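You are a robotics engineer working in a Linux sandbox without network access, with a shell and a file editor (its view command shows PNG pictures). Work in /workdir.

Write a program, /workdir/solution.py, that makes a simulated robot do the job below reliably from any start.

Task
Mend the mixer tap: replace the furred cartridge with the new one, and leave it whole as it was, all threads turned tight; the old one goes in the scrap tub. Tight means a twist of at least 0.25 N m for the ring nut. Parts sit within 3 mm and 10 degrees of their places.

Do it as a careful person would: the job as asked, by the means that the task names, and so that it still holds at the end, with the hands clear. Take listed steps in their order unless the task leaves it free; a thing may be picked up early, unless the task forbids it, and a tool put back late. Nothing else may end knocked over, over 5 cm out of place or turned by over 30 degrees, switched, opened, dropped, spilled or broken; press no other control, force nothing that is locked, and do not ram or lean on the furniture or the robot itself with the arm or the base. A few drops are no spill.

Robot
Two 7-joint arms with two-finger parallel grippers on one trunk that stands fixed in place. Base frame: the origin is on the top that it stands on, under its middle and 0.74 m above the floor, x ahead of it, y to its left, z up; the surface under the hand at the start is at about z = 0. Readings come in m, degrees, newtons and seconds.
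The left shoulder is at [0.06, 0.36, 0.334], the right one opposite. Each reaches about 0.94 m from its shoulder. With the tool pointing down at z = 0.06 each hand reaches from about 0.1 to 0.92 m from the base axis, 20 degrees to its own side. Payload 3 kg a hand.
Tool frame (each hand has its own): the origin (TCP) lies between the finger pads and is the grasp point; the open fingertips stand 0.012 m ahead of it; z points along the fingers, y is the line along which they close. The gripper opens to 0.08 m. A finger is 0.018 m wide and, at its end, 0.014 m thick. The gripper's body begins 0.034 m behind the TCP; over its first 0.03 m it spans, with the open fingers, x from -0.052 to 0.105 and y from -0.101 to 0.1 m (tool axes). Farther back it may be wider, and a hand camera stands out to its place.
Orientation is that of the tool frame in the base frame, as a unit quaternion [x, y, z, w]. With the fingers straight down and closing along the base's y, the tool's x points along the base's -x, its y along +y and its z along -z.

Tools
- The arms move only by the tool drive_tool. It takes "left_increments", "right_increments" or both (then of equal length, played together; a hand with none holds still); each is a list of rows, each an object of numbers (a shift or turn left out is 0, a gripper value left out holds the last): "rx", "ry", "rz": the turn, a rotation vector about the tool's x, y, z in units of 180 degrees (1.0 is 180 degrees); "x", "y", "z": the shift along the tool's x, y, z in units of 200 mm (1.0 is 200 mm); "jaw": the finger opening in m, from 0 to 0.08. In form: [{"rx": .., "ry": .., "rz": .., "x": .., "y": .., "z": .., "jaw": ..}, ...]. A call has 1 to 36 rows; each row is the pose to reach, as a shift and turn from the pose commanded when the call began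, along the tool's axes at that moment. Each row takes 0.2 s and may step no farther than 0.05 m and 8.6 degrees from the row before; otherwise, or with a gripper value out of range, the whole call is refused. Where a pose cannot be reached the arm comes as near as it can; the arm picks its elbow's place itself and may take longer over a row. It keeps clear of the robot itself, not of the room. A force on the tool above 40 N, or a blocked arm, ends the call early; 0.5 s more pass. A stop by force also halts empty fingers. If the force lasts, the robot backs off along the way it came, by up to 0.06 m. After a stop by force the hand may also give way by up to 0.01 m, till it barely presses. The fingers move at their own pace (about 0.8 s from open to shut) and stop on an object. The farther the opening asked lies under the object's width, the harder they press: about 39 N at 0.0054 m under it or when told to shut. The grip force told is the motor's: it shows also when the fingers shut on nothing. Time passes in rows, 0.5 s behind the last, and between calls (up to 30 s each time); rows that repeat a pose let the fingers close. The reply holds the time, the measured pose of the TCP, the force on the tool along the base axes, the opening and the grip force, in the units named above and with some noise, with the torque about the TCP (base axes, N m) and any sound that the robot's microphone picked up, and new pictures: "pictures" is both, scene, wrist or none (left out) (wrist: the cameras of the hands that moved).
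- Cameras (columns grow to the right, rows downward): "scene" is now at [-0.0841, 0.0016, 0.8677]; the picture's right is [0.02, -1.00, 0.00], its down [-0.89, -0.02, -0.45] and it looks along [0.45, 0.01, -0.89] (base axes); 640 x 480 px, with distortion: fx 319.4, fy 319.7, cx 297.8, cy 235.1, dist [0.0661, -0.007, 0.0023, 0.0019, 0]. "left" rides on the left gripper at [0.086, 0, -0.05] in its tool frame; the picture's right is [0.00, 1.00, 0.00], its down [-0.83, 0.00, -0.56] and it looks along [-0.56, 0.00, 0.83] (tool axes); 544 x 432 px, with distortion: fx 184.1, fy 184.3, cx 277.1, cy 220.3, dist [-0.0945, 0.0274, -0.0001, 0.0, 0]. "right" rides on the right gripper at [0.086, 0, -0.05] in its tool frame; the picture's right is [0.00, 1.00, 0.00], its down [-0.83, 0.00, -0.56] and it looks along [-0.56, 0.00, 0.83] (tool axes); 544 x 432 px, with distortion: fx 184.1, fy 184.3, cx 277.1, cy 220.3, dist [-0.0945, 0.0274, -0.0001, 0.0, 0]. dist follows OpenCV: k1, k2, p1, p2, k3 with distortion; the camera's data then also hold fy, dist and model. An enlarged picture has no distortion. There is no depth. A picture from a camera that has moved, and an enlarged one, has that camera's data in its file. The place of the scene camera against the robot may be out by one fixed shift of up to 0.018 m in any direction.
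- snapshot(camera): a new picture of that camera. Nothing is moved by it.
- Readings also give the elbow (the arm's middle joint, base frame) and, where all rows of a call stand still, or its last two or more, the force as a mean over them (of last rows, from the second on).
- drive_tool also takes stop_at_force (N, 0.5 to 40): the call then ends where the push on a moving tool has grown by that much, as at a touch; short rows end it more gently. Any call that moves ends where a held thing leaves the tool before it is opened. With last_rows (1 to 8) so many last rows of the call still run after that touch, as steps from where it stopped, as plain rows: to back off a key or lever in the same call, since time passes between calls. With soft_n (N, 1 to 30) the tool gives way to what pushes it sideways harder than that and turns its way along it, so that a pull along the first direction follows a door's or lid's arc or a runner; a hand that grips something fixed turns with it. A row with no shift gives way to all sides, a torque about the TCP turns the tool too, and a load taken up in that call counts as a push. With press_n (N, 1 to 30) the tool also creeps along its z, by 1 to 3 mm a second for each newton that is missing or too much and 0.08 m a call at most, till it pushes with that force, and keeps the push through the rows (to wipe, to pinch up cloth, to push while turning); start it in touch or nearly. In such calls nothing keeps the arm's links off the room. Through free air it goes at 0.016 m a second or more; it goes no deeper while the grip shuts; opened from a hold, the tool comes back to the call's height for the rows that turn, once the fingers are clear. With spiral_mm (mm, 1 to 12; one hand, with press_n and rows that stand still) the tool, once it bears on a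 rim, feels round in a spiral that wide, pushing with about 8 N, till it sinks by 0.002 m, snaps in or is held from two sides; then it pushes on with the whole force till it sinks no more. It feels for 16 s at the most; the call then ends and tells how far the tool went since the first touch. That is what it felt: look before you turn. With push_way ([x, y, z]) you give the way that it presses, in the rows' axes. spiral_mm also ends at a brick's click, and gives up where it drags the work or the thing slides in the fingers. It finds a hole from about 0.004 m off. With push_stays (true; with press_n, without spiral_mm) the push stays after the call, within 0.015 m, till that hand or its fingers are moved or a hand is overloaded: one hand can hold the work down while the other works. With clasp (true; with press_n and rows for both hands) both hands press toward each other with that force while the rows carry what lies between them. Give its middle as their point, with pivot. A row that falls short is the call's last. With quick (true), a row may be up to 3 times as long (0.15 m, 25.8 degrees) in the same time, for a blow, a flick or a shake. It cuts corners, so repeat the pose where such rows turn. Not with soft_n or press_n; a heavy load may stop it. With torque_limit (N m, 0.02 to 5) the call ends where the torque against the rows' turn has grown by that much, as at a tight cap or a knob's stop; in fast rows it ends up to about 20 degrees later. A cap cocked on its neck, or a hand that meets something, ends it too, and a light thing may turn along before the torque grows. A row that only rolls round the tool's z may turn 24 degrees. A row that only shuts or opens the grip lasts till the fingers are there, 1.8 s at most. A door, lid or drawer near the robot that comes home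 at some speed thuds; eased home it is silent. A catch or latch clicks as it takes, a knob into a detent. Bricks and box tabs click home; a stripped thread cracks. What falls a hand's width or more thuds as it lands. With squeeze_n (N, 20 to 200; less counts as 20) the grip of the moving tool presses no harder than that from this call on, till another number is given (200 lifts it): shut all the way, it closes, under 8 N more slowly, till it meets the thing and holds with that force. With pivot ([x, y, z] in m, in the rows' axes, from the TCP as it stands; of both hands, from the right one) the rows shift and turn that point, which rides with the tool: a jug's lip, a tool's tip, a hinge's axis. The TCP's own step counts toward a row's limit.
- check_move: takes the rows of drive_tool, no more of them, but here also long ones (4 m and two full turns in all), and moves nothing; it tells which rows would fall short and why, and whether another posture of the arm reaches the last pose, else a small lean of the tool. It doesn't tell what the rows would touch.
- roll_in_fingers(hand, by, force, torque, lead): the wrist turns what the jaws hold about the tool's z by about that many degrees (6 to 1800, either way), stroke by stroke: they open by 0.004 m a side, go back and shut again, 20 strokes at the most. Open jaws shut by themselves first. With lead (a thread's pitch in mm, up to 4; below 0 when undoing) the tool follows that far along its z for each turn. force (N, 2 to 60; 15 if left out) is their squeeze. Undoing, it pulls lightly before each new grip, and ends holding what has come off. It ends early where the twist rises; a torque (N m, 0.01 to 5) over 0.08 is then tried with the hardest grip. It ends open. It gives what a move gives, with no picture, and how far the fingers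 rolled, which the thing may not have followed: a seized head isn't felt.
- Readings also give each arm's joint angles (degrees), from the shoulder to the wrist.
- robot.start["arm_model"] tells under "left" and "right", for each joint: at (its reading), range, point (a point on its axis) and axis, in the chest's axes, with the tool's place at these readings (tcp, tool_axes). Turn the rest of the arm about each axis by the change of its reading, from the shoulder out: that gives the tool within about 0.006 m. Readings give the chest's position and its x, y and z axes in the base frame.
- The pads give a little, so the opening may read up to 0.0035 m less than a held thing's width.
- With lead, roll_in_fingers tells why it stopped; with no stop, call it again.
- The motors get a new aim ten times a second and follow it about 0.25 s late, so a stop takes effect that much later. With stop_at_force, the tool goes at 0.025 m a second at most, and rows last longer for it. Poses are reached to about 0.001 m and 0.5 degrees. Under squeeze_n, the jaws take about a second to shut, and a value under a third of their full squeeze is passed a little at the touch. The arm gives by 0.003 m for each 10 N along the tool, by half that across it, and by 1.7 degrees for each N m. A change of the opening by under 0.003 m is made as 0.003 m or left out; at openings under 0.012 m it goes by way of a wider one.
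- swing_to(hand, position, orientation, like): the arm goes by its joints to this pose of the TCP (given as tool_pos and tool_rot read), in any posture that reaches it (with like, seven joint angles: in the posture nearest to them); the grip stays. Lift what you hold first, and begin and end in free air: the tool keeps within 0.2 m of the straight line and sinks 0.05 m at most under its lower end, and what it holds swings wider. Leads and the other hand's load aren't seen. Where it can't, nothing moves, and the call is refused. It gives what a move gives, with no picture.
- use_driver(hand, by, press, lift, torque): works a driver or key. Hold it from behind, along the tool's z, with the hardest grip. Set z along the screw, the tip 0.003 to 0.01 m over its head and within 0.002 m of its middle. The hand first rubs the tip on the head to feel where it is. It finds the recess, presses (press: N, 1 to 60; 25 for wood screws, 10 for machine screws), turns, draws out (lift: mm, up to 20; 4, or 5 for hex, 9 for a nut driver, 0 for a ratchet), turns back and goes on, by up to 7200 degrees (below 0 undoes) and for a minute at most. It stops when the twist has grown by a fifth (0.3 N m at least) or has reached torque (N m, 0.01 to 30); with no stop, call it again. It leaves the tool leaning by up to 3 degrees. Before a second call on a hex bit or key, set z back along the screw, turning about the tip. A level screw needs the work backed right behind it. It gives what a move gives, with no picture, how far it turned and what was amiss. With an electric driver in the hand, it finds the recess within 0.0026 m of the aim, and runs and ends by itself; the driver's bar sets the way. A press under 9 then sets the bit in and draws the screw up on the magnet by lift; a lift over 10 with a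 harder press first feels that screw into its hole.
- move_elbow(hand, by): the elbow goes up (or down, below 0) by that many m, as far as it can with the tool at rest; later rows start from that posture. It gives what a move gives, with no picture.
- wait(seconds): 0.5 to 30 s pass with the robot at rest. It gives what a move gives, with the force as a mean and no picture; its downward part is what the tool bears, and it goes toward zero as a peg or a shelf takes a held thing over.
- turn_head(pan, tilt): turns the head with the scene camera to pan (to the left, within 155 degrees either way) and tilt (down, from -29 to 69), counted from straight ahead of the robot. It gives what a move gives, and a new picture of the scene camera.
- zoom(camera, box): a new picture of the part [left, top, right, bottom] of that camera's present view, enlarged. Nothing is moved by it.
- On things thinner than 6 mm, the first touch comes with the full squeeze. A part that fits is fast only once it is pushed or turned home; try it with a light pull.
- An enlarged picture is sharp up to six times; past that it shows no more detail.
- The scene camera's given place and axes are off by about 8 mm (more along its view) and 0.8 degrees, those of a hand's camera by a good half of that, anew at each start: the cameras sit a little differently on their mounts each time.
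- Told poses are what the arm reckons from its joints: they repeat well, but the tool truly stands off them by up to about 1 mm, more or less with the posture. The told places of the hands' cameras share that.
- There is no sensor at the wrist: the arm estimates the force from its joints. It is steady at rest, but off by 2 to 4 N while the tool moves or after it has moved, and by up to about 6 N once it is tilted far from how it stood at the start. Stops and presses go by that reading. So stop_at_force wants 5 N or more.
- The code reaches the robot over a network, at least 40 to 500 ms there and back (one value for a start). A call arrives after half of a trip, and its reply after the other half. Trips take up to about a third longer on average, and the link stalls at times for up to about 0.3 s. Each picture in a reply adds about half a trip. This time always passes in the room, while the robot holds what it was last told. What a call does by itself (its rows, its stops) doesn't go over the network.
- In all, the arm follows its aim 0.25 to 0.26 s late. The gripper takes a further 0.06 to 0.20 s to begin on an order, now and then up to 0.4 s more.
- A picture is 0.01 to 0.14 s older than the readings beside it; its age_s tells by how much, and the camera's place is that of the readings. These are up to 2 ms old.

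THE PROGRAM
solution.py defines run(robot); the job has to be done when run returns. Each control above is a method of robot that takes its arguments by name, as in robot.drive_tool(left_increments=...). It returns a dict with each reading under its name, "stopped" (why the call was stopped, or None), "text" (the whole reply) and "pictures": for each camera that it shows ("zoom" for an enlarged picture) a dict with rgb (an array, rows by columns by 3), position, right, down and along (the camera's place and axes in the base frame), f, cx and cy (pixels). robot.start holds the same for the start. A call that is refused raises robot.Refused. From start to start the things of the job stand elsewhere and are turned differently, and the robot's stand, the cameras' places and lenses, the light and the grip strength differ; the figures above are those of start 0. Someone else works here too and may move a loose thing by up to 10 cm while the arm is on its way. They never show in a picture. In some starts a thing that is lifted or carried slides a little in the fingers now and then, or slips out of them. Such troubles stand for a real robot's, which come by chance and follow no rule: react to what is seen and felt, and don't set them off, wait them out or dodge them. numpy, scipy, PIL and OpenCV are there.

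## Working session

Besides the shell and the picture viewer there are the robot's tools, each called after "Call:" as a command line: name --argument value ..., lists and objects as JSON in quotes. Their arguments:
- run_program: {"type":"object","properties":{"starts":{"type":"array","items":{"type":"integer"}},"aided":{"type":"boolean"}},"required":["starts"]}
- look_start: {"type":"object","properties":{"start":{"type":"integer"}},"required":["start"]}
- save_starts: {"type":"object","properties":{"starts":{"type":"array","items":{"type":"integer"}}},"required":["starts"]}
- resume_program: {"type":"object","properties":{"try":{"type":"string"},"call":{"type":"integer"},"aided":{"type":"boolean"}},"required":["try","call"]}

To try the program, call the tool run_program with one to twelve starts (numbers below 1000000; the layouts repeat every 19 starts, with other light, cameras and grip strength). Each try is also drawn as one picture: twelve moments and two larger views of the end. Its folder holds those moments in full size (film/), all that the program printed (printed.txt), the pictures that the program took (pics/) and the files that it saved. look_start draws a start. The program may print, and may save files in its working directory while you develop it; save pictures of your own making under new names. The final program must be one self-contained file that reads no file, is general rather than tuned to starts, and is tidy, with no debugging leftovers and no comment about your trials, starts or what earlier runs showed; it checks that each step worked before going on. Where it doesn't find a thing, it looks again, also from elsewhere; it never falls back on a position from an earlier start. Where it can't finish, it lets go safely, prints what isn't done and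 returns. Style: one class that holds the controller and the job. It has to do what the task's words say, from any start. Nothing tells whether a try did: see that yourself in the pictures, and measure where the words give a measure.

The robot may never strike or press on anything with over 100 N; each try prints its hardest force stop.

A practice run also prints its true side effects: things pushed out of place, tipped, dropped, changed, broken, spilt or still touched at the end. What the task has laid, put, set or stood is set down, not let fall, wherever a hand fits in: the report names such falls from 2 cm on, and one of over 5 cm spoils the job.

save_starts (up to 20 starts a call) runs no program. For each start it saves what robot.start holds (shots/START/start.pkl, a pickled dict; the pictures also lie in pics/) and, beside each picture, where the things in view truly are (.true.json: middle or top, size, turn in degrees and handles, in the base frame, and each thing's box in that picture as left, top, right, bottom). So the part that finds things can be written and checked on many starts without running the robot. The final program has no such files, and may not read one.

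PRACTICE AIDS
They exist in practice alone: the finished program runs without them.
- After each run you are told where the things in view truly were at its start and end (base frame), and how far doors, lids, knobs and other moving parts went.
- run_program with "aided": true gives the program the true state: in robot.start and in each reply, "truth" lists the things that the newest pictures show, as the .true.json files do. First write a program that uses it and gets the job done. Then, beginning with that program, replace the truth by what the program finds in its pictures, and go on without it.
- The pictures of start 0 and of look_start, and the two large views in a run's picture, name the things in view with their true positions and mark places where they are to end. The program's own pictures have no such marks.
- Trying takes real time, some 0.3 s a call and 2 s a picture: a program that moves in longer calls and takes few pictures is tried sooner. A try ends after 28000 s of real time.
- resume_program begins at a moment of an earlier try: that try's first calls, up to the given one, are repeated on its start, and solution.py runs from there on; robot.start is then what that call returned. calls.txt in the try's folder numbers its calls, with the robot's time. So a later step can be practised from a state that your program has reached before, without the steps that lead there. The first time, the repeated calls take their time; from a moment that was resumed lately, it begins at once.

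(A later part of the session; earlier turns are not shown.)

```bash
cd /workdir; ls; wc -l src/*.py; cp src/tap_v2.py solution.py; sed -n 1,420p src/tap.py
```

```text
dev
pics
runs
shots
solution.py
src
start0
   250 src/aid1.py
   245 src/aidlib.py
    47 src/data.py
   113 src/dev.py
    26 src/drop.py
    62 src/see1.py
   187 src/see2.py
  1586 src/tap.py
  1382 src/tap_v1.py
  1390 src/tap_v2.py
   244 src/v1.py
    33 src/x1.py
    27 src/x2.py
    17 src/x3.py
    16 src/x4.py
    12 src/x5.py
  5637 total
"""Replaces the cartridge of a mixer tap.

The right arm does the work. Lengths are in m and angles in degrees, save in SHAPES (mm). A place is a 4 x 4 frame;
a part's frame lies in its foot, on its axis, with lug or lever toward -x. A pose of the hand is
[x, y, z, yaw, lean], where lean turns it about the level line along which the fingers close.
"""
from functools import lru_cache

import cv2
import numpy as np
from scipy import ndimage
from scipy.optimize import least_squares
from scipy.spatial import ConvexHull
from scipy.spatial.transform import Rotation


# ---------------------------------------------------------------- geometry

def frame(position=(0, 0, 0), yaw=0.0, pitch=0.0):
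    place = np.eye(4)
    place[:3, :3] = Rotation.from_euler('ZY', [yaw, pitch], degrees=True).as_matrix()
    place[:3, 3] = position
    return place


def nudge(shift, turn):
    place = frame(shift)
    place[:3, :3] = Rotation.from_rotvec(turn).as_matrix()
    return place


def tool_frame(pose):
    return frame(pose[:3], pose[3], 180 + pose[4])


def apply(place, points):
    return np.asarray(points) @ place[:3, :3].T + place[:3, 3]


def within(place, points):
    return (np.asarray(points) - place[:3, 3]) @ place[:3, :3]


def wrap(angle, period=360):
    return (angle + period / 2) % period - period / 2


def yaw_of(place):
    return np.degrees(np.arctan2(-place[0, 1], place[1, 1]))


def tilt_of(place):
    return np.degrees(np.arccos(np.clip(place[2, 2], -1, 1)))


def bearing(position):
    return np.degrees(np.arctan2(position[1] - SHOULDER[1], position[0] - SHOULDER[0]))


def pose_of(place, near=None):
    """The pose of a tool frame, with its yaw wound to the middle of the wrist's range, or to near."""
    yaw = yaw_of(place)
    along = within(frame(yaw=yaw), place[:3, 2])
    near = bearing(place[:3, 3]) + 58 if near is None else near
    return np.r_[place[:3, 3], near + wrap(yaw - near), np.degrees(np.arctan2(-along[0], -along[2]))]


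def raised(pose, by):
    return np.asarray(pose) + [0, 0, by, 0, 0]


def grid(*axes):
    return np.stack(np.meshgrid(*axes, indexing='ij'), -1).reshape(-1, len(axes))


def span(half, step):
    return np.arange(-round(half / step), round(half / step) + 1) * step


def between(start, goals, step, turn):
    """Poses that lead through the goals in even steps."""
    poses = []
    for goal in goals:
        change = np.asarray(goal) - start
        count = max(1, int(np.ceil(max(np.linalg.norm(change[:3]) / step, np.hypot(*change[3:]) / turn) - 1e-6)))
        poses += [start + change * (i + 1) / count for i in range(count)]
        start = poses[-1]
    return poses


def increments(base, poses, jaw=None):
    """Rows for drive_tool that lead from the tool frame base through the poses."""
    rows, last = [], np.zeros(3)
    for pose in poses:
        step = np.linalg.inv(base) @ tool_frame(pose)
        turn = Rotation.from_matrix(step[:3, :3]).as_rotvec() / np.pi
        around = turn - 2 * turn / max(np.linalg.norm(turn), 1e-9)
        last = min(turn, around, key=lambda option: np.linalg.norm(option - last))
        rows.append(dict(zip(('x', 'y', 'z', 'rx', 'ry', 'rz'), map(float, np.r_[step[:3, 3] / 0.2, last]))))
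        if jaw is not None:
            rows[-1]['jaw'] = float(jaw)
    return rows


# ---------------------------------------------------------------- the robot and the things

def lathe(*profile, x=0.0, y=0.0):
    return [(x + r * np.cos(angle), y + r * np.sin(angle), z) for r, z in profile for angle in np.radians(range(0, 360, 10))]


def prism(*profile):
    return [(i * half, j * half, z) for half, z in profile for i in (-1, 1) for j in (-1, 1)]


def slab(half, *profile):
    return [(x, side * half, z) for x, z in profile for side in (-1, 1)]


def cartridge(body, neck):
    return [(body, lathe((17.4, 0), (17.4, 40), (16.7, 41.8))),
            (neck, lathe((12.5, 41.8), (12.5, 56.5), (11.5, 58))),
            (neck, prism((4.5, 58), (4.5, 76.5), (3.5, 79))),
            ('dark', slab(3.5, (-16.5, 31.8), (-20.1, 31.8), (-20.1, 39.5), (-16.5, 39.5)))]


# Each part is a list of convex solids with their tones; a solid with no tone is a hollow in the others.
SHAPES = {
    'old cartridge': cartridge('furred', 'furred'),
    'new cartridge': cartridge('blue', 'white'),
    'nut': [('brass', lathe((24.3, 0), (24.3, 14.5))),
            (None, lathe((20.6, 0), (20.6, 11.5))), (None, lathe((13, 11.5), (13, 14.5)))],
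    'dome': [('chrome', lathe((27.8, 0), (27.9, 26.2), (25, 31.1), (15.4, 34))),
             (None, lathe((25.8, 0), (25.8, 27), (15.3, 34)))],
    'ring': [('red', lathe((12.2, 0), (12.2, 10))),
             (None, lathe((7.85, 0), (6.65, 1.2))), (None, lathe((6.65, 1.2), (6.65, 10)))],
    'adapter': [('white', prism((7.35, 0), (7.35, 11.6))), ('white', prism((7.45, 11.6), (7.45, 13.4), (6.4, 16))),
                (None, prism((4.7, 0), (4.7, 11)))],
    'handle': [('chrome', lathe((23, 0), (23, 28), (20, 31))),
               ('chrome', slab(8, (-19, 30), (-19, 21), (-95, 28), (-95, 35))),
               ('red', lathe((2.5, 31), (2.5, 31.1), x=-8, y=4)), ('blue', lathe((2.5, 31), (2.5, 31.1), x=-8, y=-4)),
               (None, lathe((13, 0), (9, 7)))],
}

# seat: height of the foot on the tap; grip, waist: height over the foot at which it is held, upright and fallen;
# proud: how far over its seat it may first bear; period: the turn after which it looks the same (0: round);
# sway: the tilt from which it still rights itself.
CARTRIDGE = dict(seat=0.0953, height=0.079, width=0.0238, grip=0.058, waist=0.051, proud=0.004, period=360, sway=13)
PARTS = {
    'old cartridge': CARTRIDGE,
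    'new cartridge': CARTRIDGE,
    'nut': dict(seat=0.1268, height=0.0145, width=0.048, grip=0.015, waist=0.007, proud=0.01, period=0, sway=44),
    'dome': dict(seat=0.118, height=0.034, width=0.0548, grip=0.025, waist=0.014, proud=0.006, period=0, sway=32),
    'ring': dict(seat=0.153, height=0.01, width=0.024, grip=0.013, waist=0.005, proud=0.003, period=0, sway=44),
    'adapter': dict(seat=0.163, height=0.016, width=0.0146, grip=0.016, waist=0.008, proud=0.0095, period=90, sway=25),
    'handle': dict(seat=0.156, height=0.031, width=0.0458, grip=0.02, waist=0.003, proud=0.007, period=360, sway=16),
}
COVERS = ['nut', 'dome', 'ring', 'adapter', 'handle']

# The other things, as boxes (x from, x to, y from, y to, bottom, top) in their own frames.
FIXTURES = {
    'tap': [(-0.051, 0.051, -0.066, 0.066, 0, 0.036), (-0.014, 0.014, -0.087, 0.087, 0, 0.03),
            (-0.124, 0, -0.015, 0.015, 0.05, 0.097), (-0.028, 0.028, -0.028, 0.028, 0, 0.118),
            (-0.022, 0.022, -0.022, 0.022, 0, 0.135)],
    'tub': [(-0.066, -0.058, -0.066, 0.066, 0, 0.04), (0.058, 0.066, -0.066, 0.066, 0, 0.04),
            (-0.066, 0.066, -0.066, -0.058, 0, 0.04), (-0.066, 0.066, 0.058, 0.066, 0, 0.04)],
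    'leaflet': [(-0.0965 + 0.0134 * i, 0.1, -0.21, 0.21, 0, 0.0265 * (i + 1)) for i in range(10)],
    'wall': [(0, 1, -2, 2, 0, 2)],
}

SHOULDER, LEFT_SHOULDER = np.array([0.06, -0.36]), np.array([0.06, 0.36])
MOUNT = np.array([[0, -0.8268, -0.5625, 0.0862], [1, 0, 0, 0], [0, -0.5625, 0.8268, -0.05], [0, 0, 0, 1]])
FINGERTIPS = np.array([(-0.009, 0, 0.012), (0.009, 0, 0.012)])
HEELS = np.array([(-0.052, 0, -0.0445), (0.105, 0, -0.043)])
BODY = np.r_[grid(span(0.032, 0.016), np.linspace(-0.101, 0.101, 15), [-0.034]),
             grid(np.linspace(-0.052, 0.105, 12), span(0.025, 0.025), [-0.034]),
             grid([-0.052, 0.052, 0.105], [-0.04, 0.04], [-0.1]), grid([-0.032, 0.032], [-0.101, 0.101], [-0.1]),
             grid(span(0.065, 0.065), span(0.065, 0.065), [-0.14, -0.22, -0.3])]
FOREARM = np.array([(0.16 * np.cos(angle), 0.16 * np.sin(angle), z)
                    for angle in np.radians(range(110, 251, 20)) for z in (0, 0.08)])

CELL = 0.005
CELLS = grid(0.42 + span(0.38, CELL), span(0.56, CELL), [0]).reshape(153, -1, 3)
OUTLOOKS = [(0.3, -0.22), (0.3, 0.08), (0.44, -0.08), (0.32, 0.26), (0.24, -0.06), (0.5, -0.3), (0.45, 0.24)]

FREE = np.eye(6)
LEVEL = FREE[[0, 1, 5]]
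FAINT, FAIR, GOOD, SURE = 0.33, 0.42, 0.52, 0.65


@lru_cache(maxsize=None)
def model(name):
    """A part's solids (sign, planes), its edge points (point, way, the normals on both sides) and toned points."""
    hulls = [(tone, ConvexHull(np.array(solid) / 1000)) for tone, solid in SHAPES[name]]
    solids = [(1 if tone else -1, np.unique(hull.equations.round(7), axis=0)) for tone, hull in hulls]
    edges, spots = [], []
    chance = np.random.default_rng(0)
    for tone, hull in hulls:
        normals, triangles = hull.equations[:, :3], hull.points[hull.simplices]
        for (one, corner), other in np.ndenumerate(hull.neighbors):
            start, end = np.delete(triangles[one], corner, 0)
            mouth = start[2] == end[2] and not 1e-6 < start[2] < PARTS[name]['height'] - 1e-6
            if other > one and normals[one] @ normals[other] < 0.9999 and (tone or mouth):
                length = np.linalg.norm(end - start)
                count = int(length / 0.0015 + chance.random())
                sides = normals[one], normals[other] if tone else -normals[one]
                edges += [(start + (end - start) * (i + 0.5) / count, (end - start) / length, *sides) for i in range(count)]
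        if tone:
            area = np.linalg.norm(np.cross(triangles[:, 1] - triangles[:, 0], triangles[:, 2] - triangles[:, 0]), axis=1)
            picked = triangles[chance.choice(len(area), 120, p=area / area.sum())]
            points = (chance.dirichlet([1, 1, 1], 120)[..., None] * picked).sum(1)
            for planes in (planes for sign, planes in solids if sign < 0):
                points = points[(points @ planes[:, :3].T + planes[:, 3]).max(1) > 0.0003]
            spots.append((tone, points))
    return solids, np.array(edges), spots


@lru_cache(maxsize=None)
def outline(name):
    """Points that trace a part's outside."""
    solids = [np.array(solid) / 1000 for tone, solid in SHAPES[name] if tone]
    return np.concatenate([solid[::3] if len(solid) > 30 else np.linspace(solid, solid[::-1], 4).reshape(-1, 3)
                           for solid in solids])


def centre_of(name, place):
    return apply(place, (0, 0, PARTS[name]['height'] / 2))


def turned(name, place, turn):
    """The place turned about the part's centre by a rotation vector in degrees."""
    centre = centre_of(name, place)
    return nudge(centre, np.radians(turn)) @ frame(-centre) @ place


def box_round(name, place):
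    """An upright box round a part, and its frame."""
    points = apply(place, outline(name))
    middle, sides, yaw = cv2.minAreaRect((points[:, :2] * 1000).astype(np.float32))
    x, y = np.array(sides) / 2000
    return frame(np.r_[middle, 0] / 1000, yaw), (-x, x, -y, y, points[:, 2].min(), points[:, 2].max())


def rests(name, point):
    """The places in which a part can lie still on a level top at a point, grouped by attitude."""
    attitudes = [(0, 0), (90, 0)] if PARTS[name] is CARTRIDGE else [(0, 0), (180, 0), (90, 0)]
    if name == 'handle':
        attitudes = [(0, 0), (-21.5, 0), (178, 0), (90, 99), (90, -99)]
    groups = []
    for pitch, spin in attitudes:
        yaws = range(0, 360 if pitch == 90 else PARTS[name]['period'] or 1, 6 if name == 'handle' else 10)
        places = [frame(yaw=yaw, pitch=pitch) @ frame(yaw=spin) for yaw in yaws]
        lowest = apply(places[0], outline(name))[:, 2].min()
        groups.append([frame(point - np.r_[centre_of(name, place)[:2], lowest]) @ place for place in places])
    return groups


def squeezed(name, grasp):
    """A part's place in the tool frame once the fingers have squared it, by its sides or its ends, and their opening."""
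    axis, by_ends = grasp[:3, 2], abs(grasp[1, 2]) > 0.72
    square = axis * ([0, 1, 0] if by_ends else [1, 0, 1])
    held_at = apply(grasp, (0, 0, PARTS[name]['height'] / 2 if by_ends else PARTS[name]['waist']))
    turn = Rotation.align_vectors([square], [axis])[0].as_rotvec()
    return nudge(held_at * [1, 0, 1], turn) @ frame(-held_at) @ grasp, PARTS[name]['height' if by_ends else 'width']


def landing(name, grasp):
    """How to set a held part down as nearly upright as the hand can lean: the hand's lean and height over the top,
    the quarter turns that the part then still lacks, and a cost. The old cartridge is laid as it comes."""
    leans = np.arange(-33, 72, 3) + np.degrees(np.arctan2(grasp[0, 2], -grasp[2, 2])) % 3
    ups = np.c_[np.sin(np.radians(leans)), 0 * leans, -np.cos(np.radians(leans))]
    heights = -(ups @ np.r_[apply(grasp, outline(name)), FINGERTIPS].T).min(1)
    tilts = np.degrees(np.arccos(np.clip(ups @ grasp[:3, 2], -1, 1)))
    lacking = np.round(tilts / 90)
    off = abs(tilts - np.where(lacking == 1, 86, 90 * lacking))
    costs = abs(leans) / 2 + off + 1000 * (heights + ups @ centre_of(name, grasp)) + 300 * lacking * (name != 'old cartridge')
    costs += 1000 * (off > np.where(lacking, 12, PARTS[name]['sway'])) + 1e4 * (heights + (ups @ HEELS.T).min(1) < 0.002)
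    best = costs.argmin()
    return leans[best], heights[best], lacking[best], costs[best]


def at_ease(pose):
    """Whether the wrist is within its turn and not cramped against the shoulder."""
    wrist = apply(tool_frame(pose), (0, 0, -0.21))
    return -86 < pose[3] - bearing(pose) < 200 and np.linalg.norm(wrist[:2] - SHOULDER) > 0.29


# ---------------------------------------------------------------- pictures

def as_picture(shot, camera=None):
    if camera is None:
        camera = frame(shot['position'])
        camera[:3, :3] = np.array([shot['right'], shot['down'], shot['along']]).T
    return dict(rgb=shot['rgb'], camera=camera, focal=np.array([shot['f'], shot.get('fy', shot['f'])]),
                middle=np.array([shot['cx'], shot['cy']]), dist=shot.get('dist'))


def project(picture, points):
    seen = within(picture['camera'], points)
    flat = seen[..., :2] / np.maximum(seen[..., 2:], 1e-3)
    if picture['dist'] is not None:
        square = np.minimum((flat ** 2).sum(-1, keepdims=True), 4)
        flat = flat * (1 + picture['dist'][0] * square + picture['dist'][1] * square ** 2)
    return flat * picture['focal'] + picture['middle']


def scale_at(picture, place):
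    """Pixels per m at a place."""
    return picture['focal'][0] / max(within(picture['camera'], place[:3, 3])[2], 0.03)


def sample(image, pixels):
    """The image's values at the pixels; zero outside it."""
    flat = pixels.reshape(-1, 2).clip(-9, 9999).astype(np.float32)
    values = cv2.remap(image, np.pad(flat, ((0, 1024 - len(flat) % 1024), (0, 0))).reshape(-1, 1024, 2), None, cv2.INTER_LINEAR)
    return values.reshape(-1, *image.shape[2:])[:len(flat)].reshape(pixels.shape[:-1] + image.shape[2:])


def ramp(value, zero, one):
    return np.clip((value - zero) / (one - zero), 0, 1).astype(np.float32)


def light_of(picture):
    return np.log(cv2.GaussianBlur(picture['rgb'].astype(np.float32), (0, 0), 0.8) + 8)


def table_colour(picture):
    seen = sample(light_of(picture), project(picture, grid(np.arange(0.12, 0.42, 0.01), span(0.3, 0.01), [0])))
    return np.median(seen[seen[:, 0] > 0], 0)


def tones(picture):
    """How well each pixel fits each tone, judged against the table's colour, which takes out the camera's cast."""
    if 'tones' not in picture:
        red, green, blue = np.moveaxis(light_of(picture) - picture['table'], -1, 0)
        warm, cool = red - green, blue - red
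        neutral = ramp(cool, 0.04, 0.09) * ramp(cool, 0.4, 0.3)
        grain = cv2.blur(abs(green - cv2.GaussianBlur(green, (0, 0), 2)), (3, 3))
        mottle = np.sqrt(cv2.cornerMinEigenVal(cv2.GaussianBlur(green, (0, 0), 1), 13).clip(0))
        picture['tones'] = dict(
            table=ramp(abs(cool), 0.09, 0.04),
            bare=ramp(abs(cool), 0.11, 0.06) * ramp(abs(warm), 0.09, 0.05) * ramp(green, -1.1, -0.8) * ramp(grain, 0.05, 0.025),
            wood=ramp(warm, 0.06, 0.14) * ramp(green - blue, 0.02, 0.08) * ramp(warm, 0.5, 0.35),
            grey=ramp(cool, 0.09, 0.15) * ramp(cool, 0.4, 0.3) * ramp(green, -0.05, -0.25),
            pale=ramp(cool, 0.04, 0.09),
            blue=ramp(cool, 0.25, 0.45),
            red=ramp(warm, 0.35, 0.55),
            dark=ramp(green, -0.5, -0.8),
            brass=ramp(cool, -0.4, -0.6) * ramp(warm, 0.45, 0.3),
            white=ramp(cool - 0.15 * green.clip(None, 0), 0.04, 0.09) * ramp(cool, 0.4, 0.3) * ramp(green, -0.7, -0.45),
            chrome=np.maximum(neutral, 0.4 * ramp(abs(cool), 0.1, 0.05)),
            furred=ramp(mottle, 0.008, 0.02) * ramp(cv2.blur(warm, (9, 9)), -0.015, 0.015) * ramp(warm, 0.3, 0.2))
    return picture['tones']


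def template(name):
    """Where a large thing shows which tone: (tone, points, weight)."""
    def rim(x, y, z):
        return np.r_[grid([-x, x], span(y, y / 4), [z]), grid(span(x, x / 4), [-y, y], [z])]

    def page(ups, acrosses):
        return np.array([(-0.0965 + 0.134 * up, across, 0.265 * up) for up in ups for across in acrosses])

    if name == 'tub':
        return [('grey', rim(0.057, 0.057, 0.035), 0.4), ('grey', rim(0.035, 0.035, 0.02), 0.3), ('table', rim(0.082, 0.082, 0.02), 0.3)]
    if name == 'tap':
        return [('wood', rim(0.043, 0.058, 0.035), 0.5), ('wood', rim(0.03, 0.045, 0.035), 0.3), ('table', rim(0.068, 0.083, 0.02), 0.3)]
    ups = np.linspace(0.1, 0.6, 8)
    return [('pale', np.r_[page([0.03], span(0.2, 0.02)), page(ups, [-0.2, 0.2])], 0.4),
            ('table', np.r_[grid([-0.105], span(0.2, 0.02), [0]), page(ups, [-0.22, 0.22])], 0.4),
            ('pale', page(np.linspace(0.1, 0.9, 6), np.linspace(-0.16, 0.16, 6)), 0.24)]


def spot(picture, name, centre, reach):
    """The best score and place of a large thing's template within reach of a centre."""
    place = frame(centre)
    coarse = (span(reach[0], 0.012), span(reach[1], 0.012), span(45, 5 if name == 'leaflet' else 15))
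    for xs, ys, yaws in (coarse, (span(0.021, 0.003), span(0.021, 0.003), span(9, 1.5))):
        centres, yaws = grid(xs, ys, [0]) + place[:3, 3], yaws + yaw_of(place)
        scores = np.array([sum(weight * sample(tones(picture)[tone], project(picture, centres[:, None] + apply(frame(yaw=yaw), points))).mean(1)
                               for tone, points, weight in template(name)) for yaw in yaws])
        turn, shift = np.unravel_index(scores.argmax(), scores.shape)
        place = frame(centres[shift], yaws[turn])
    return scores.max(), place


def in_sight(picture, name, place, points):
    """Which points of a part, given in its frame, are neither behind a solid of it nor sunk in the tap."""
    eye = within(place, picture['camera'][:3, 3])
    x, y, z = within(picture['tap'], apply(place, points)).T
    clear = (np.hypot(x, y) > 0.0215) | (z > 0.134)
    covered = 0
    for sign, planes in model(name)[0]:
        slope = (eye - points) @ planes[:, :3].T + 1e-12
        cross = -(points @ planes[:, :3].T + planes[:, 3] + sign * 0.00003) / slope
        covered += sign * (np.where(slope > 0, cross, 1).min(1) - np.where(slope < 0, cross, 0).max(1).clip(0)).clip(0)
    return clear & (covered <= 0)


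def contours(picture, name, place):
    """The edge points that a part would show, their pixels and their normals in the picture."""
    eye = within(place, picture['camera'][:3, 3])
    points, ways, one, other = model(name)[1].transpose(1, 0, 2)
    facing = [((eye - points) * normal).sum(1) > 0 for normal in (one, other)]
    shown = (facing[0] != facing[1]) | (facing[0] & ((one * other).sum(1) < 0.93))
    shown[shown] = in_sight(picture, name, place, points[shown])
    pixels = project(picture, apply(place, points[shown]))
    along = project(picture, apply(place, points[shown] + 0.0002 * ways[shown])) - pixels
    return apply(place, points[shown]), pixels, along[:, ::-1] * [1, -1] / (np.linalg.norm(along, axis=1, keepdims=True) + 1e-9)


def edginess(picture, blur, pixels, normals):
    """1 where the picture, blurred by so many pixels, has an edge with that normal; -1 where it has one across it."""
    blur = max(0.9, round(blur, 1))
    if blur not in picture:
        light = cv2.GaussianBlur(np.log(picture['rgb'].astype(np.float32) + 20), (0, 0), blur)
        light += 1.5 * (light - light.mean(2, keepdims=True))
        dx, dy = (cv2.Sobel(light, -1, *order, scale=blur / 8) for order in ((1, 0), (0, 1)))
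        xx, xy, yy = (dx * dx).sum(2), (dx * dy).sum(2), (dy * dy).sum(2)
        strongest = cv2.dilate(xx + yy, np.ones((2 * int(1.5 * blur) + 1,) * 2, np.uint8))
        picture[blur] = np.dstack([xx - yy, 2 * xy]) / (strongest + 0.025 ** 2)[..., None]
```

```bash
cd /workdir; sed -n 420,860p src/tap.py
```

```text
        picture[blur] = np.dstack([xx - yy, 2 * xy]) / (strongest + 0.025 ** 2)[..., None]
    x, y = normals.T
    return (sample(picture[blur], pixels) * np.c_[x * x - y * y, 2 * x * y]).sum(-1)


def tone_fit(picture, name, place, shifts=np.zeros((1, 3))):
    """How well the picture has a part's main tone and all its tones at a place, for each shift of it."""
    fits = {}
    for tone, points in model(name)[2]:
        points = apply(place, points[in_sight(picture, name, place, points)][:30])
        seen = sample(tones(picture)[tone], project(picture, points + shifts[:, None]))
        fits.setdefault(tone, []).append((seen.sum(1) + 1.5) / (len(points) + 3))
    means = [np.mean(fit, 0) for fit in fits.values()]
    return means[0], np.mean(means, 0)


def edge_fit(picture, name, place):
    """The edge points that a part would show, their pixels, and how well the picture has an edge at each."""
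    scale = scale_at(picture, place)
    points, pixels, normals = contours(picture, name, place)
    offsets = span(1, 1 / 3)[:, None, None] * max(0.0004 * scale, 1)
    edges = edginess(picture, 0.0002 * scale, pixels + offsets * normals, normals).max(0).clip(0)
    if name == 'old cartridge':  # its fur drowns its edges, but marks its outline
        one, other = (sample(tones(picture)['furred'], pixels + side * scale * normals) for side in (-0.003, 0.003))
        edges += 0.35 * abs(one - other)
    return points, pixels, edges


def mark_edges(picture, name, place):
    """How well the picture has an edge at each point of a small mark: the ring's chamfer or a cartridge's lug."""
    points, _, edges = edge_fit(picture, name, place)
    x, y, _ = within(place, points).T
    return edges[abs(np.hypot(x, y) - 0.00785) < 0.0003 if name == 'ring' else x < -0.0178]


def quality(pictures, name, place):
    """How well the pictures show a part at a place, from 0 to about 1."""
    scores = []
    for picture in pictures:
        _, pixels, edges = edge_fit(picture, name, place)
        framed = ((pixels > 0) & (pixels < picture['rgb'].shape[1::-1])).all(1).sum()
        main, overall = np.ravel(tone_fit(picture, name, place))
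        scores.append(edges.sum() / max(framed, 0.6 * len(pixels), 1) * 0.6 * (1 + min(overall, 0.9)) * min(0.3 + 2 * main, 1))
    return np.mean(scores)


def refine(pictures, name, place, freedoms):
    """Draws a part's edges onto those of the pictures along the freedoms (rows of shift and turn): score, place."""
    offsets = span(1, 1 / 12)
    stiffness = np.diag(np.where(freedoms[:, 3:].any(1), 0.004, 0.1) ** 2)
    for reach in (0.003, 0.002, 0.0012, 0.0007, 0.0007):
        centre, rows = centre_of(name, place), []
        for picture in pictures:
            scale = scale_at(picture, place)
            points, pixels, normals = contours(picture, name, place)
            profile = edginess(picture, 0.0002 * scale, pixels + offsets[:, None, None] * normals * reach * scale, normals)
            profile *= np.exp(-offsets ** 2 / 2)[:, None]
            moved = np.array([project(picture, points + 1e-5 * (way[:3] + np.cross(way[3:], points - centre))) for way in freedoms])
            slopes = ((moved - pixels) * normals).sum(-1) / (1e-5 * scale)
            rows.append(np.r_[[offsets[profile.argmax(0)] * reach, profile.max(0).clip(0) ** 2], slopes])
        rows = np.hstack(rows)
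        found, trust, slopes, step = rows[0], rows[1], rows[2:], np.zeros(len(freedoms))
        for _ in range(6):
            weight = trust / (1 + ((found - step @ slopes) / (0.35 * reach)) ** 2)
            step = np.linalg.solve(slopes * weight @ slopes.T + stiffness, slopes * weight @ found)
        shift, turn = np.split(step @ freedoms, 2)
        if not PARTS[name]['period']:
            turn -= place[:3, 2] * (turn @ place[:3, 2])
        place = frame(shift) @ turned(name, place, np.degrees(turn))
    return quality(pictures, name, place), place


def search(pictures, name, places, shifts, freedoms, count=4):
    """The best score and place among the places, each tried at all the shifts."""
    found = []
    for place in places:
        scores = 0
        for picture in pictures:
            points, _, normals = contours(picture, name, place)
            some = slice(None, None, len(points) // 90 + 1)
            pixels = project(picture, points[some] + shifts[:, None])
            scores += edginess(picture, 0.0012 * scale_at(picture, places[0]), pixels, normals[some]).sum(1) / max(pixels.shape[1], 1)
            scores += 0.4 * tone_fit(picture, name, place, shifts)[1]
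        for _ in range(3):
            best = scores.argmax()
            found.append((scores[best], frame(shifts[best]) @ place))
            scores[np.linalg.norm(shifts - shifts[best], axis=1) < 0.005] = -9
    found.sort(key=lambda fit: -fit[0])
    return best_of(refine(pictures, name, place, freedoms) for _, place in found[:count])


def best_of(fits, favourite=None):
    """The fit with the best score; a favourite yields only to a clearly better one."""
    best = max(fits, key=lambda fit: fit[0])
    return favourite if favourite and favourite[0] > best[0] - 0.04 else best


def by_mark(pictures, name, fit):
    """The fit, turned to where the part's small mark shows, if it has one."""
    score, place = fit
    if name == 'ring':
        ends = [place, place @ frame((0, 0, PARTS[name]['height']), pitch=180)]
        return score, max(ends, key=lambda end: sum((mark_edges(picture, name, end) - 0.36).sum() for picture in pictures))
    if PARTS[name] is CARTRIDGE:
        freedoms = np.r_[LEVEL, [np.r_[0, 0, 0, place[:3, 2]]]]
        fits = [refine(pictures, name, place @ frame(yaw=spin), freedoms) for spin in range(0, 360, 15)]
        return max(fits, key=lambda fit: fit[0] + 0.3 * np.r_[mark_edges(pictures[0], name, fit[1]), 0, 0, 0].mean())
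    return fit


def identify(pictures, name, point, reach):
    """The score and place of a part that rests on the top at about a point, in the attitude that explains most edges."""
    def evidence(fit):
        return (fit[0] - 0.27) * sum(len(contours(picture, name, fit[1])[0]) for picture in pictures)

    shifts = grid(span(reach, 0.003), span(reach, 0.003), [0])
    return by_mark(pictures, name, max((search(pictures, name, places, shifts, LEVEL, 12) for places in rests(name, point)), key=evidence))


def propped(pictures, name, point):
    """The score and place of a part at about a point of the top, where it rests or leans on something."""
    at_rest = identify(pictures, name, point, 0.018)
    fit = best_of([refine(pictures, name, at_rest[1], FREE)], at_rest)
    if at_rest[0] < SURE:
        shifts = grid(span(0.009, 0.003), span(0.009, 0.003), span(0.016, 0.004) + 0.012)
        for _ in range(2):
            places = [turned(name, fit[1], turn) for turn in grid(span(45, 9), span(45, 9), [0])]
            places += [fit[1] @ frame(yaw=spin) for spin in range(0, PARTS[name]['period'], 6)]
            fit = best_of([search(pictures, name, places, shifts, FREE, 8)], fit)
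        at_rest = identify(pictures, name, np.r_[centre_of(name, fit[1])[:2], point[2]], 0.009)
    alike = fit[1][:3, 2] @ at_rest[1][:3, 2] > 0.99 and np.linalg.norm((fit[1] - at_rest[1])[:3, 3]) < 0.005
    if at_rest[0] > fit[0] - (0.15 if alike else 0.04):
        return max(fit[0], at_rest[0]), at_rest[1]
    return by_mark(pictures, name, fit)


def tumbled(pictures, name, point):
    """The score and place of a part whose centre is near a point, whichever way its axis stands."""
    upright = frame(point - [0, 0, PARTS[name]['height'] / 2])
    turns = [apply(frame(yaw=heading), (tilt, 0, 0)) for tilt in range(0, 181, 12)
             for heading in np.arange(0, 360, 12 / max(np.sin(np.radians(tilt)), 0.03))]
    shifts = grid(*[span(0.028, 0.004)] * 3)
    return by_mark(pictures, name, search(pictures, name, [turned(name, upright, turn) for turn in turns], shifts, FREE, 16))


# ---------------------------------------------------------------- the job

class TapMender:
    """Strips the tap, swaps the cartridge and builds the tap up again. A step that fails raises RuntimeError."""

    def __init__(self, robot):
        self.robot = robot
        self.now = dict(robot.start)
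        self.aim = self.at = None       # the commanded tool frame and pose
        self.mount = MOUNT              # the hand camera in the tool frame
        self.lens = self.table = None   # a plain picture of the hand camera, and the table's colour in it
        self.bare = np.zeros(CELLS.shape[:2], bool)
        self.where = {}                 # places of the things that stand somewhere
        self.lost = {}                  # last known points of the parts that are not where they were
        self.on_tap = ['old cartridge'] + COVERS
        self.held = self.grasp = self.grasp_seen = None
        self.held_width = 0.0
        self.taken_at = SHOULDER        # where the held part was taken
        self.tried = []                 # grasp poses that have failed
        self.way_back = []              # poses that lead back from where the arm was last stopped
        self.snapped = False
        self.resync()

    # ---- readings and motion

    def ask(self, control, **arguments):
        try:
            reply = getattr(self.robot, control)(**arguments)
        except self.robot.Refused as refusal:
            raise RuntimeError(f'{control} was refused: {refusal}') from refusal
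        self.now.update({key: value for key, value in reply.items() if key.startswith(('right_', 'left_'))})
        self.snapped |= 'snap' in reply['text'].partition('heard:')[2]
        return reply

    def tool(self, hand='right'):
        return nudge(self.now[hand + '_tool_pos'], Rotation.from_quat(self.now[hand + '_tool_rot']).as_rotvec())

    def resync(self):
        self.aim = self.tool()
        self.at = pose_of(self.aim, bearing(self.aim[:3, 3]) + 14 - self.now['right_joint angles'][6])

    def drive(self, *goals, step=0.03, turn=8.0, rest=0, jaw=None, **how):
        """Moves through the goals; tells whether a stop that was asked for ended the move."""
        poses = between(self.at, goals, step, turn)
        poses += poses[-1:] * rest
        while poses:
            count = 1
            while count < min(36, len(poses)) and abs(poses[count][3] - self.at[3]) < 165:
                count += 1
            start, batch, poses = self.at, poses[:count], poses[count:]
            reply = self.ask('drive_tool', right_increments=increments(self.aim, batch, jaw), **how)
            short = 'out of reach' in reply['text']
            if "on the row's line" in reply['text']:
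                self.at = np.r_[batch[-1][:2], self.tool()[2, 3], batch[-1][3:]]
                self.aim = tool_frame(self.at)
            elif reply['stopped'] or short:
                self.resync()
            else:
                self.at, self.aim = batch[-1], tool_frame(batch[-1])
            self.feel_hold(reply)
            if short or (reply['stopped'] and not how):
                passed = np.linalg.norm((np.array(batch) - self.at) * [1, 1, 1, 0.004, 0.004], axis=1).argmin()
                self.way_back = [start, *batch][passed::-1][:4]
                raise RuntimeError('the arm was stopped on its way: ' + (reply['stopped'] or 'out of reach'))
            if reply['stopped']:
                return True
        return False

    def feel_hold(self, reply):
        name = self.held
        if name and ('left the tool' in reply['text'] or self.now['right_gripper_width'] < 0.6 * self.held_width):
            self.held, self.lost[name] = None, self.tool()[:3, 3]
            self.ask('wait', seconds=2)
            self.resync()
            raise RuntimeError(f'the {name} slipped out of the fingers')

    def jaws(self, opening, rest=0):
        self.ask('drive_tool', right_increments=[{'jaw': float(opening)}] * (1 + rest))
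        return self.now['right_gripper_width']

    def settle(self):
        """Takes out what the tool still stands off its commanded place."""
        goal = self.at
        for _ in range(3):
            error = self.tool()[:3, 3] - goal[:3]
            if np.linalg.norm(error[:2]) < 0.0004 and abs(error[2]) < 0.001:
                break
            self.aim[:3, 3] += 0.7 * error
            self.drive(goal, rest=1)

    def raise_elbow(self):
        """Brings the elbow back over the line from shoulder to hand, from which turning the hand swings it."""
        if abs(within(frame([*SHOULDER, 0], bearing(self.at)), self.now['right_elbow'])[1]) > 0.07:
            goal = self.at
            reply = self.ask('move_elbow', hand='right', by=0.2)
            self.resync()
            self.feel_hold(reply)
            self.drive(goal)

    def follow(self, way, jaw=None):
        self.drive(*way[:-1], jaw=jaw)
        self.raise_elbow()
        self.drive(way[-1], rest=1)

    def descend(self, pose, near, force, step):
        """Goes straight down toward a pose till the tool bears; tells whether it got as near as asked."""
        for _ in range(6):
            before = self.tool()[2, 3]
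            self.drive(raised(pose, -0.003), step=step, stop_at_force=force)
            if self.tool()[2, 3] - pose[2] < near:
                return True
            if before - self.tool()[2, 3] < 0.0007:
                break
        return False

    def reaches(self, goals):
        poses = between(self.at, goals, 1.0, 60)
        poses = poses[::-(len(poses) // 36 + 1)][::-1]
        return 'every row is in reach' in self.ask('check_move', right_increments=increments(self.aim, poses))['text']

    def park_left(self):
        start = self.tool('left')
        here = np.r_[start[:3, 3], yaw_of(start), 0]
        goal = np.array([0.36, 0.86, max(here[2], 0.48), 60, 0])
        poses = between(here, [np.r_[here[:2], goal[2], here[3:]], goal], 0.04, 8)
        self.ask('drive_tool', left_increments=increments(start, poses))

    # ---- keeping clear

    def boxes(self, skip=()):
        boxes = []
        for name, place in self.where.items():
            if name not in skip:
                boxes += [(place, box) for box in FIXTURES[name]] if name in FIXTURES else [box_round(name, place)]
        return boxes

    def spacing(self, points, skip=()):
        """How far the points lie beside and over each thing's boxes (below 0: within)."""
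        beside, over = [np.ones(points.shape[:-1])], [np.ones(points.shape[:-1])]
        for place, (x0, x1, y0, y1, _, top) in self.boxes(skip):
            x, y, z = np.moveaxis(within(place, points), -1, 0)
            x, y = np.maximum(x0 - x, x - x1), np.maximum(y0 - y, y - y1)
            beside.append(np.hypot(x.clip(0), y.clip(0)) + np.maximum(x, y).clip(None, 0))
            over.append(z - top)
        return np.array(beside), np.array(over)

    def hand_points(self, pose, jaw, laden=False):
        fingers = [(x, side * (jaw / 2 + out), z) for x in (-0.009, 0, 0.009) for side in (-1, 1)
                   for out, z in ((0, 0.012), (0.007, 0.012), (0.014, 0.012), (0.02, -0.005), (0.027, -0.02))]
        fingers += [(x, y, 0.012) for x in (-0.009, 0.009) for y in np.linspace(-jaw / 2, jaw / 2, 13)]
        load = apply(self.grasp, outline(self.held)) if laden and self.held else np.zeros((0, 3))
        hand = tool_frame(pose)
        return np.r_[apply(hand, np.r_[fingers, BODY, load]), apply(frame(apply(hand, (0, 0, -0.15)), bearing(pose)), FOREARM)]

    def gap(self, pose, jaw, skip=()):
        """The least distance of the hand from the things."""
        beside, over = self.spacing(self.hand_points(pose, jaw), skip)
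        return (np.hypot(beside.clip(0), over.clip(0)) + np.maximum(beside, over).clip(None, 0)).min()

    def route(self, goal, then=()):
        """A way to the goal that passes over all things, or None. A load is carried as low as they allow."""
        for via in ([], [np.r_[0.38, -0.08, self.at[2:4], 0], np.r_[0.38, -0.08, goal[2:4], 0]]):
            way = np.array([self.at, *between(self.at, [*via, goal], 0.03, 8)])
            jaw = self.now['right_gripper_width'] if self.held else 0.08
            points = np.array([self.hand_points(pose, jaw, laden=True) for pose in way])
            beside, over = self.spacing(points, ['wall'])
            ahead = points[..., 0].max(1)
            if ahead.max() > max(ahead[0], self.where['wall'][0, 3] - 0.02):
                continue
            lift = np.where(beside < 0.02, 0.012 - over, -1).max((0, 2))
            lift = np.maximum(lift, (0.045 if self.held else 0.09) - points[..., 2].min(1))
            heights = ndimage.maximum_filter1d(way[:, 2] + (lift if self.held else lift.clip(0)), 3)
            way[:, 2] = np.minimum(np.maximum.accumulate(heights), np.maximum.accumulate(heights[::-1])[::-1])
            if way[:, 2].max() < 0.55 and self.reaches([*way, goal, *then]):
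                return [*way, goal]
        return None

    def travel(self, goal, jaw=None):
        way = self.route(goal)
        if way is None:
            raise RuntimeError(f'there is no free way to {np.round(goal[:3], 3)}')
        self.follow(way, jaw)

    def support(self, points):
        """The height of the level top under the points: the tap's block, the tub's floor or the table."""
        on_block = (abs(within(self.where['tap'], points)[..., :2]) < (0.05, 0.065)).all(-1)
        in_tub = (abs(within(self.where['tub'], points)[..., :2]) < 0.058).all(-1)
        return np.where(on_block, 0.035, np.where(in_tub, 0.004, 0.0))

    def table_top(self):
        """Each cell's distance from the edge of the table, as far as that has been seen."""
        patches, count = ndimage.label(ndimage.binary_opening(self.bare, iterations=2))
        top = np.zeros(self.bare.shape, np.uint8)
        if count:
            largest = patches == np.bincount(patches.ravel())[1:].argmax() + 1
            cv2.fillConvexPoly(top, cv2.convexHull(cv2.findNonZero(largest.astype(np.uint8))), 1)
        return ndimage.distance_transform_edt(top) * CELL

    def on_table(self, point):
        return ndimage.map_coordinates(self.table_top(), (point - CELLS[0, 0])[:2, None] / CELL, order=0)[0] > 0.03

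    def place_wall(self):
        """Takes the wall to stand right behind the leaflet, or behind the farthest table top that has been seen."""
        seen = CELLS[self.table_top() > 0][:, 0]
        self.where['wall'] = frame((seen.max(initial=self.where['leaflet'][0, 3] + 0.1), 0, 0))

    # ---- seeing

    def picture(self, shot):
        return dict(as_picture(shot, self.tool() @ self.mount), table=self.table, tool=self.tool(), tap=self.where['tap'])

    def wide(self):
        self.lens = self.ask('snapshot', camera='right')['pictures']['right']
        if self.table is None:
            self.table = table_colour(self.picture(self.lens))
        return self.picture(self.lens)

    def close(self, point, half):
        """An enlarged picture of what lies within half of a point."""
        whole = self.picture(self.lens)
        size = np.array(whole['rgb'].shape[1::-1])
        reach = np.minimum(max(half * scale_at(whole, frame(point)), 36) * size / size[1], size / 2)
        middle = np.clip(project(whole, point), reach, size - reach)
        box = [int(edge) for edge in (*(middle - reach), *(middle + reach))]
        return self.picture(self.ask('zoom', camera='right', box=box)['pictures']['zoom'])

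    def close_up(self, name, place, margin=0.015):
        centre = centre_of(name, place)
        return self.close(centre, min(np.linalg.norm(apply(place, outline(name)) - centre, axis=1).max(), 0.05) + margin)

    def look_from(self, poses):
        """Brings the empty hand to the first of the poses that is free; tells whether there was one."""
        for pose in poses:
            way = at_ease(pose) and self.gap(pose, 0.08) > 0.025 and self.route(pose)
            if way:
                self.follow(way, 0.08)
                return True
        return False

    def look_down(self, point, height, leans=(0, 15, 30)):
        """Brings the camera over a point; tells whether it could."""
        yaws = sorted(bearing(point) + np.arange(-60, 181, 30), key=lambda yaw: abs(yaw - self.at[3]))
        offsets = ((rise, yaw, lean, apply(tool_frame([0, 0, 0, yaw, lean]), self.mount[:3, 3]))
                   for rise, lean, yaw in grid((0, 0.05, 0.1), leans, yaws))
        return self.look_from(np.r_[np.r_[point[:2], height + rise] - offset, yaw, lean] for rise, yaw, lean, offset in offsets)

    def look_aslant(self, point):
        """Moves the camera from over a point to where it sees that from one side; tells whether it could."""
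        shifts = apply(frame(yaw=self.at[3]), [(-0.09, 0, 0), (0, 0.09, 0), (0, -0.09, 0), (-0.05, 0.05, 0), (-0.05, -0.05, 0)])
        return self.look_from(pose for pose in self.at + np.pad(shifts, ((0, 0), (0, 2)))
                              if self.in_view(as_picture(self.lens, tool_frame(pose) @ self.mount), point[None])[0])

    def in_view(self, picture, points):
        """Which points the picture shows, with no known thing, nor the hand, in front of them."""
        eye, (width, height) = picture['camera'][:3, 3], picture['rgb'].shape[1::-1]
        pixels = project(picture, points)
        shown = ((pixels > 8) & (pixels < (width - 8, 0.59 * height))).all(-1) & (np.linalg.norm(points - eye, axis=-1) < 0.6)
        load = [box_round(self.held, self.tool() @ self.grasp)] if self.held else []
        for place, box in self.boxes(['wall']) + load:
            start, end = within(place, points[shown]), within(place, eye)
            sides = np.reshape(box, (3, 2)).T + [(-0.008, -0.008, -0.008), (0.008, 0.008, 0.002)]
            cross = (sides[:, None] - start) / (end - start + 1e-12)
            shown[shown] = cross.min(0).max(1).clip(0) > cross.max(0).min(1).clip(None, 1)
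        return shown

    def watch(self):
        """Looks round from where the hand is: notes the bare table, and the loose things that have been moved."""
        picture = self.wide()
        score, tub = spot(picture, 'tub', self.where['tub'][:3, 3], (0.12, 0.12))
        if score > 0.8:
            self.where['tub'] = tub
        for name in [name for name in PARTS if name in self.where and name not in self.on_tap]:
            points = apply(self.where[name], model(name)[2][0][1])
            if sample(tones(picture)['bare'], project(picture, points)).mean() > 0.75:
                self.lose(name)
        shown = self.in_view(picture, CELLS)
        self.bare[shown] = sample(tones(picture)['bare'], project(picture, CELLS[shown])) > 0.5
        self.place_wall()
        return picture

    def lose(self, name):
        self.lost[name] = centre_of(name, self.where.pop(name))
        if name in self.on_tap:
            self.on_tap.remove(name)

    def suspects(self, picture, name):
        """The points of a picture at which something unknown lies, the likeliest for the part first."""
        tops = self.support(CELLS)
        points = CELLS + (tops[..., None] + 0.008) * [0, 0, 1]
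        seen = {tone: sample(fit, project(picture, points)) for tone, fit in tones(picture).items()}
        odd = 1 - np.select([tops > 0.02, tops > 0], [seen['wood'], seen['grey']], seen['bare'])
        clear_of_robot = np.all([np.linalg.norm(CELLS[..., :2] - foot, axis=-1) > radius
                                 for foot, radius in (((0, 0), 0.09), (SHOULDER, 0.13), (LEFT_SHOULDER, 0.13))], 0)
        odd *= self.in_view(picture, points) & clear_of_robot & (self.table_top() > 0.01)
        size = PARTS[name]['width'] / 3 / CELL
        odd = ndimage.gaussian_filter(odd * (0.15 + seen[SHAPES[name][0][0]]), size)
```

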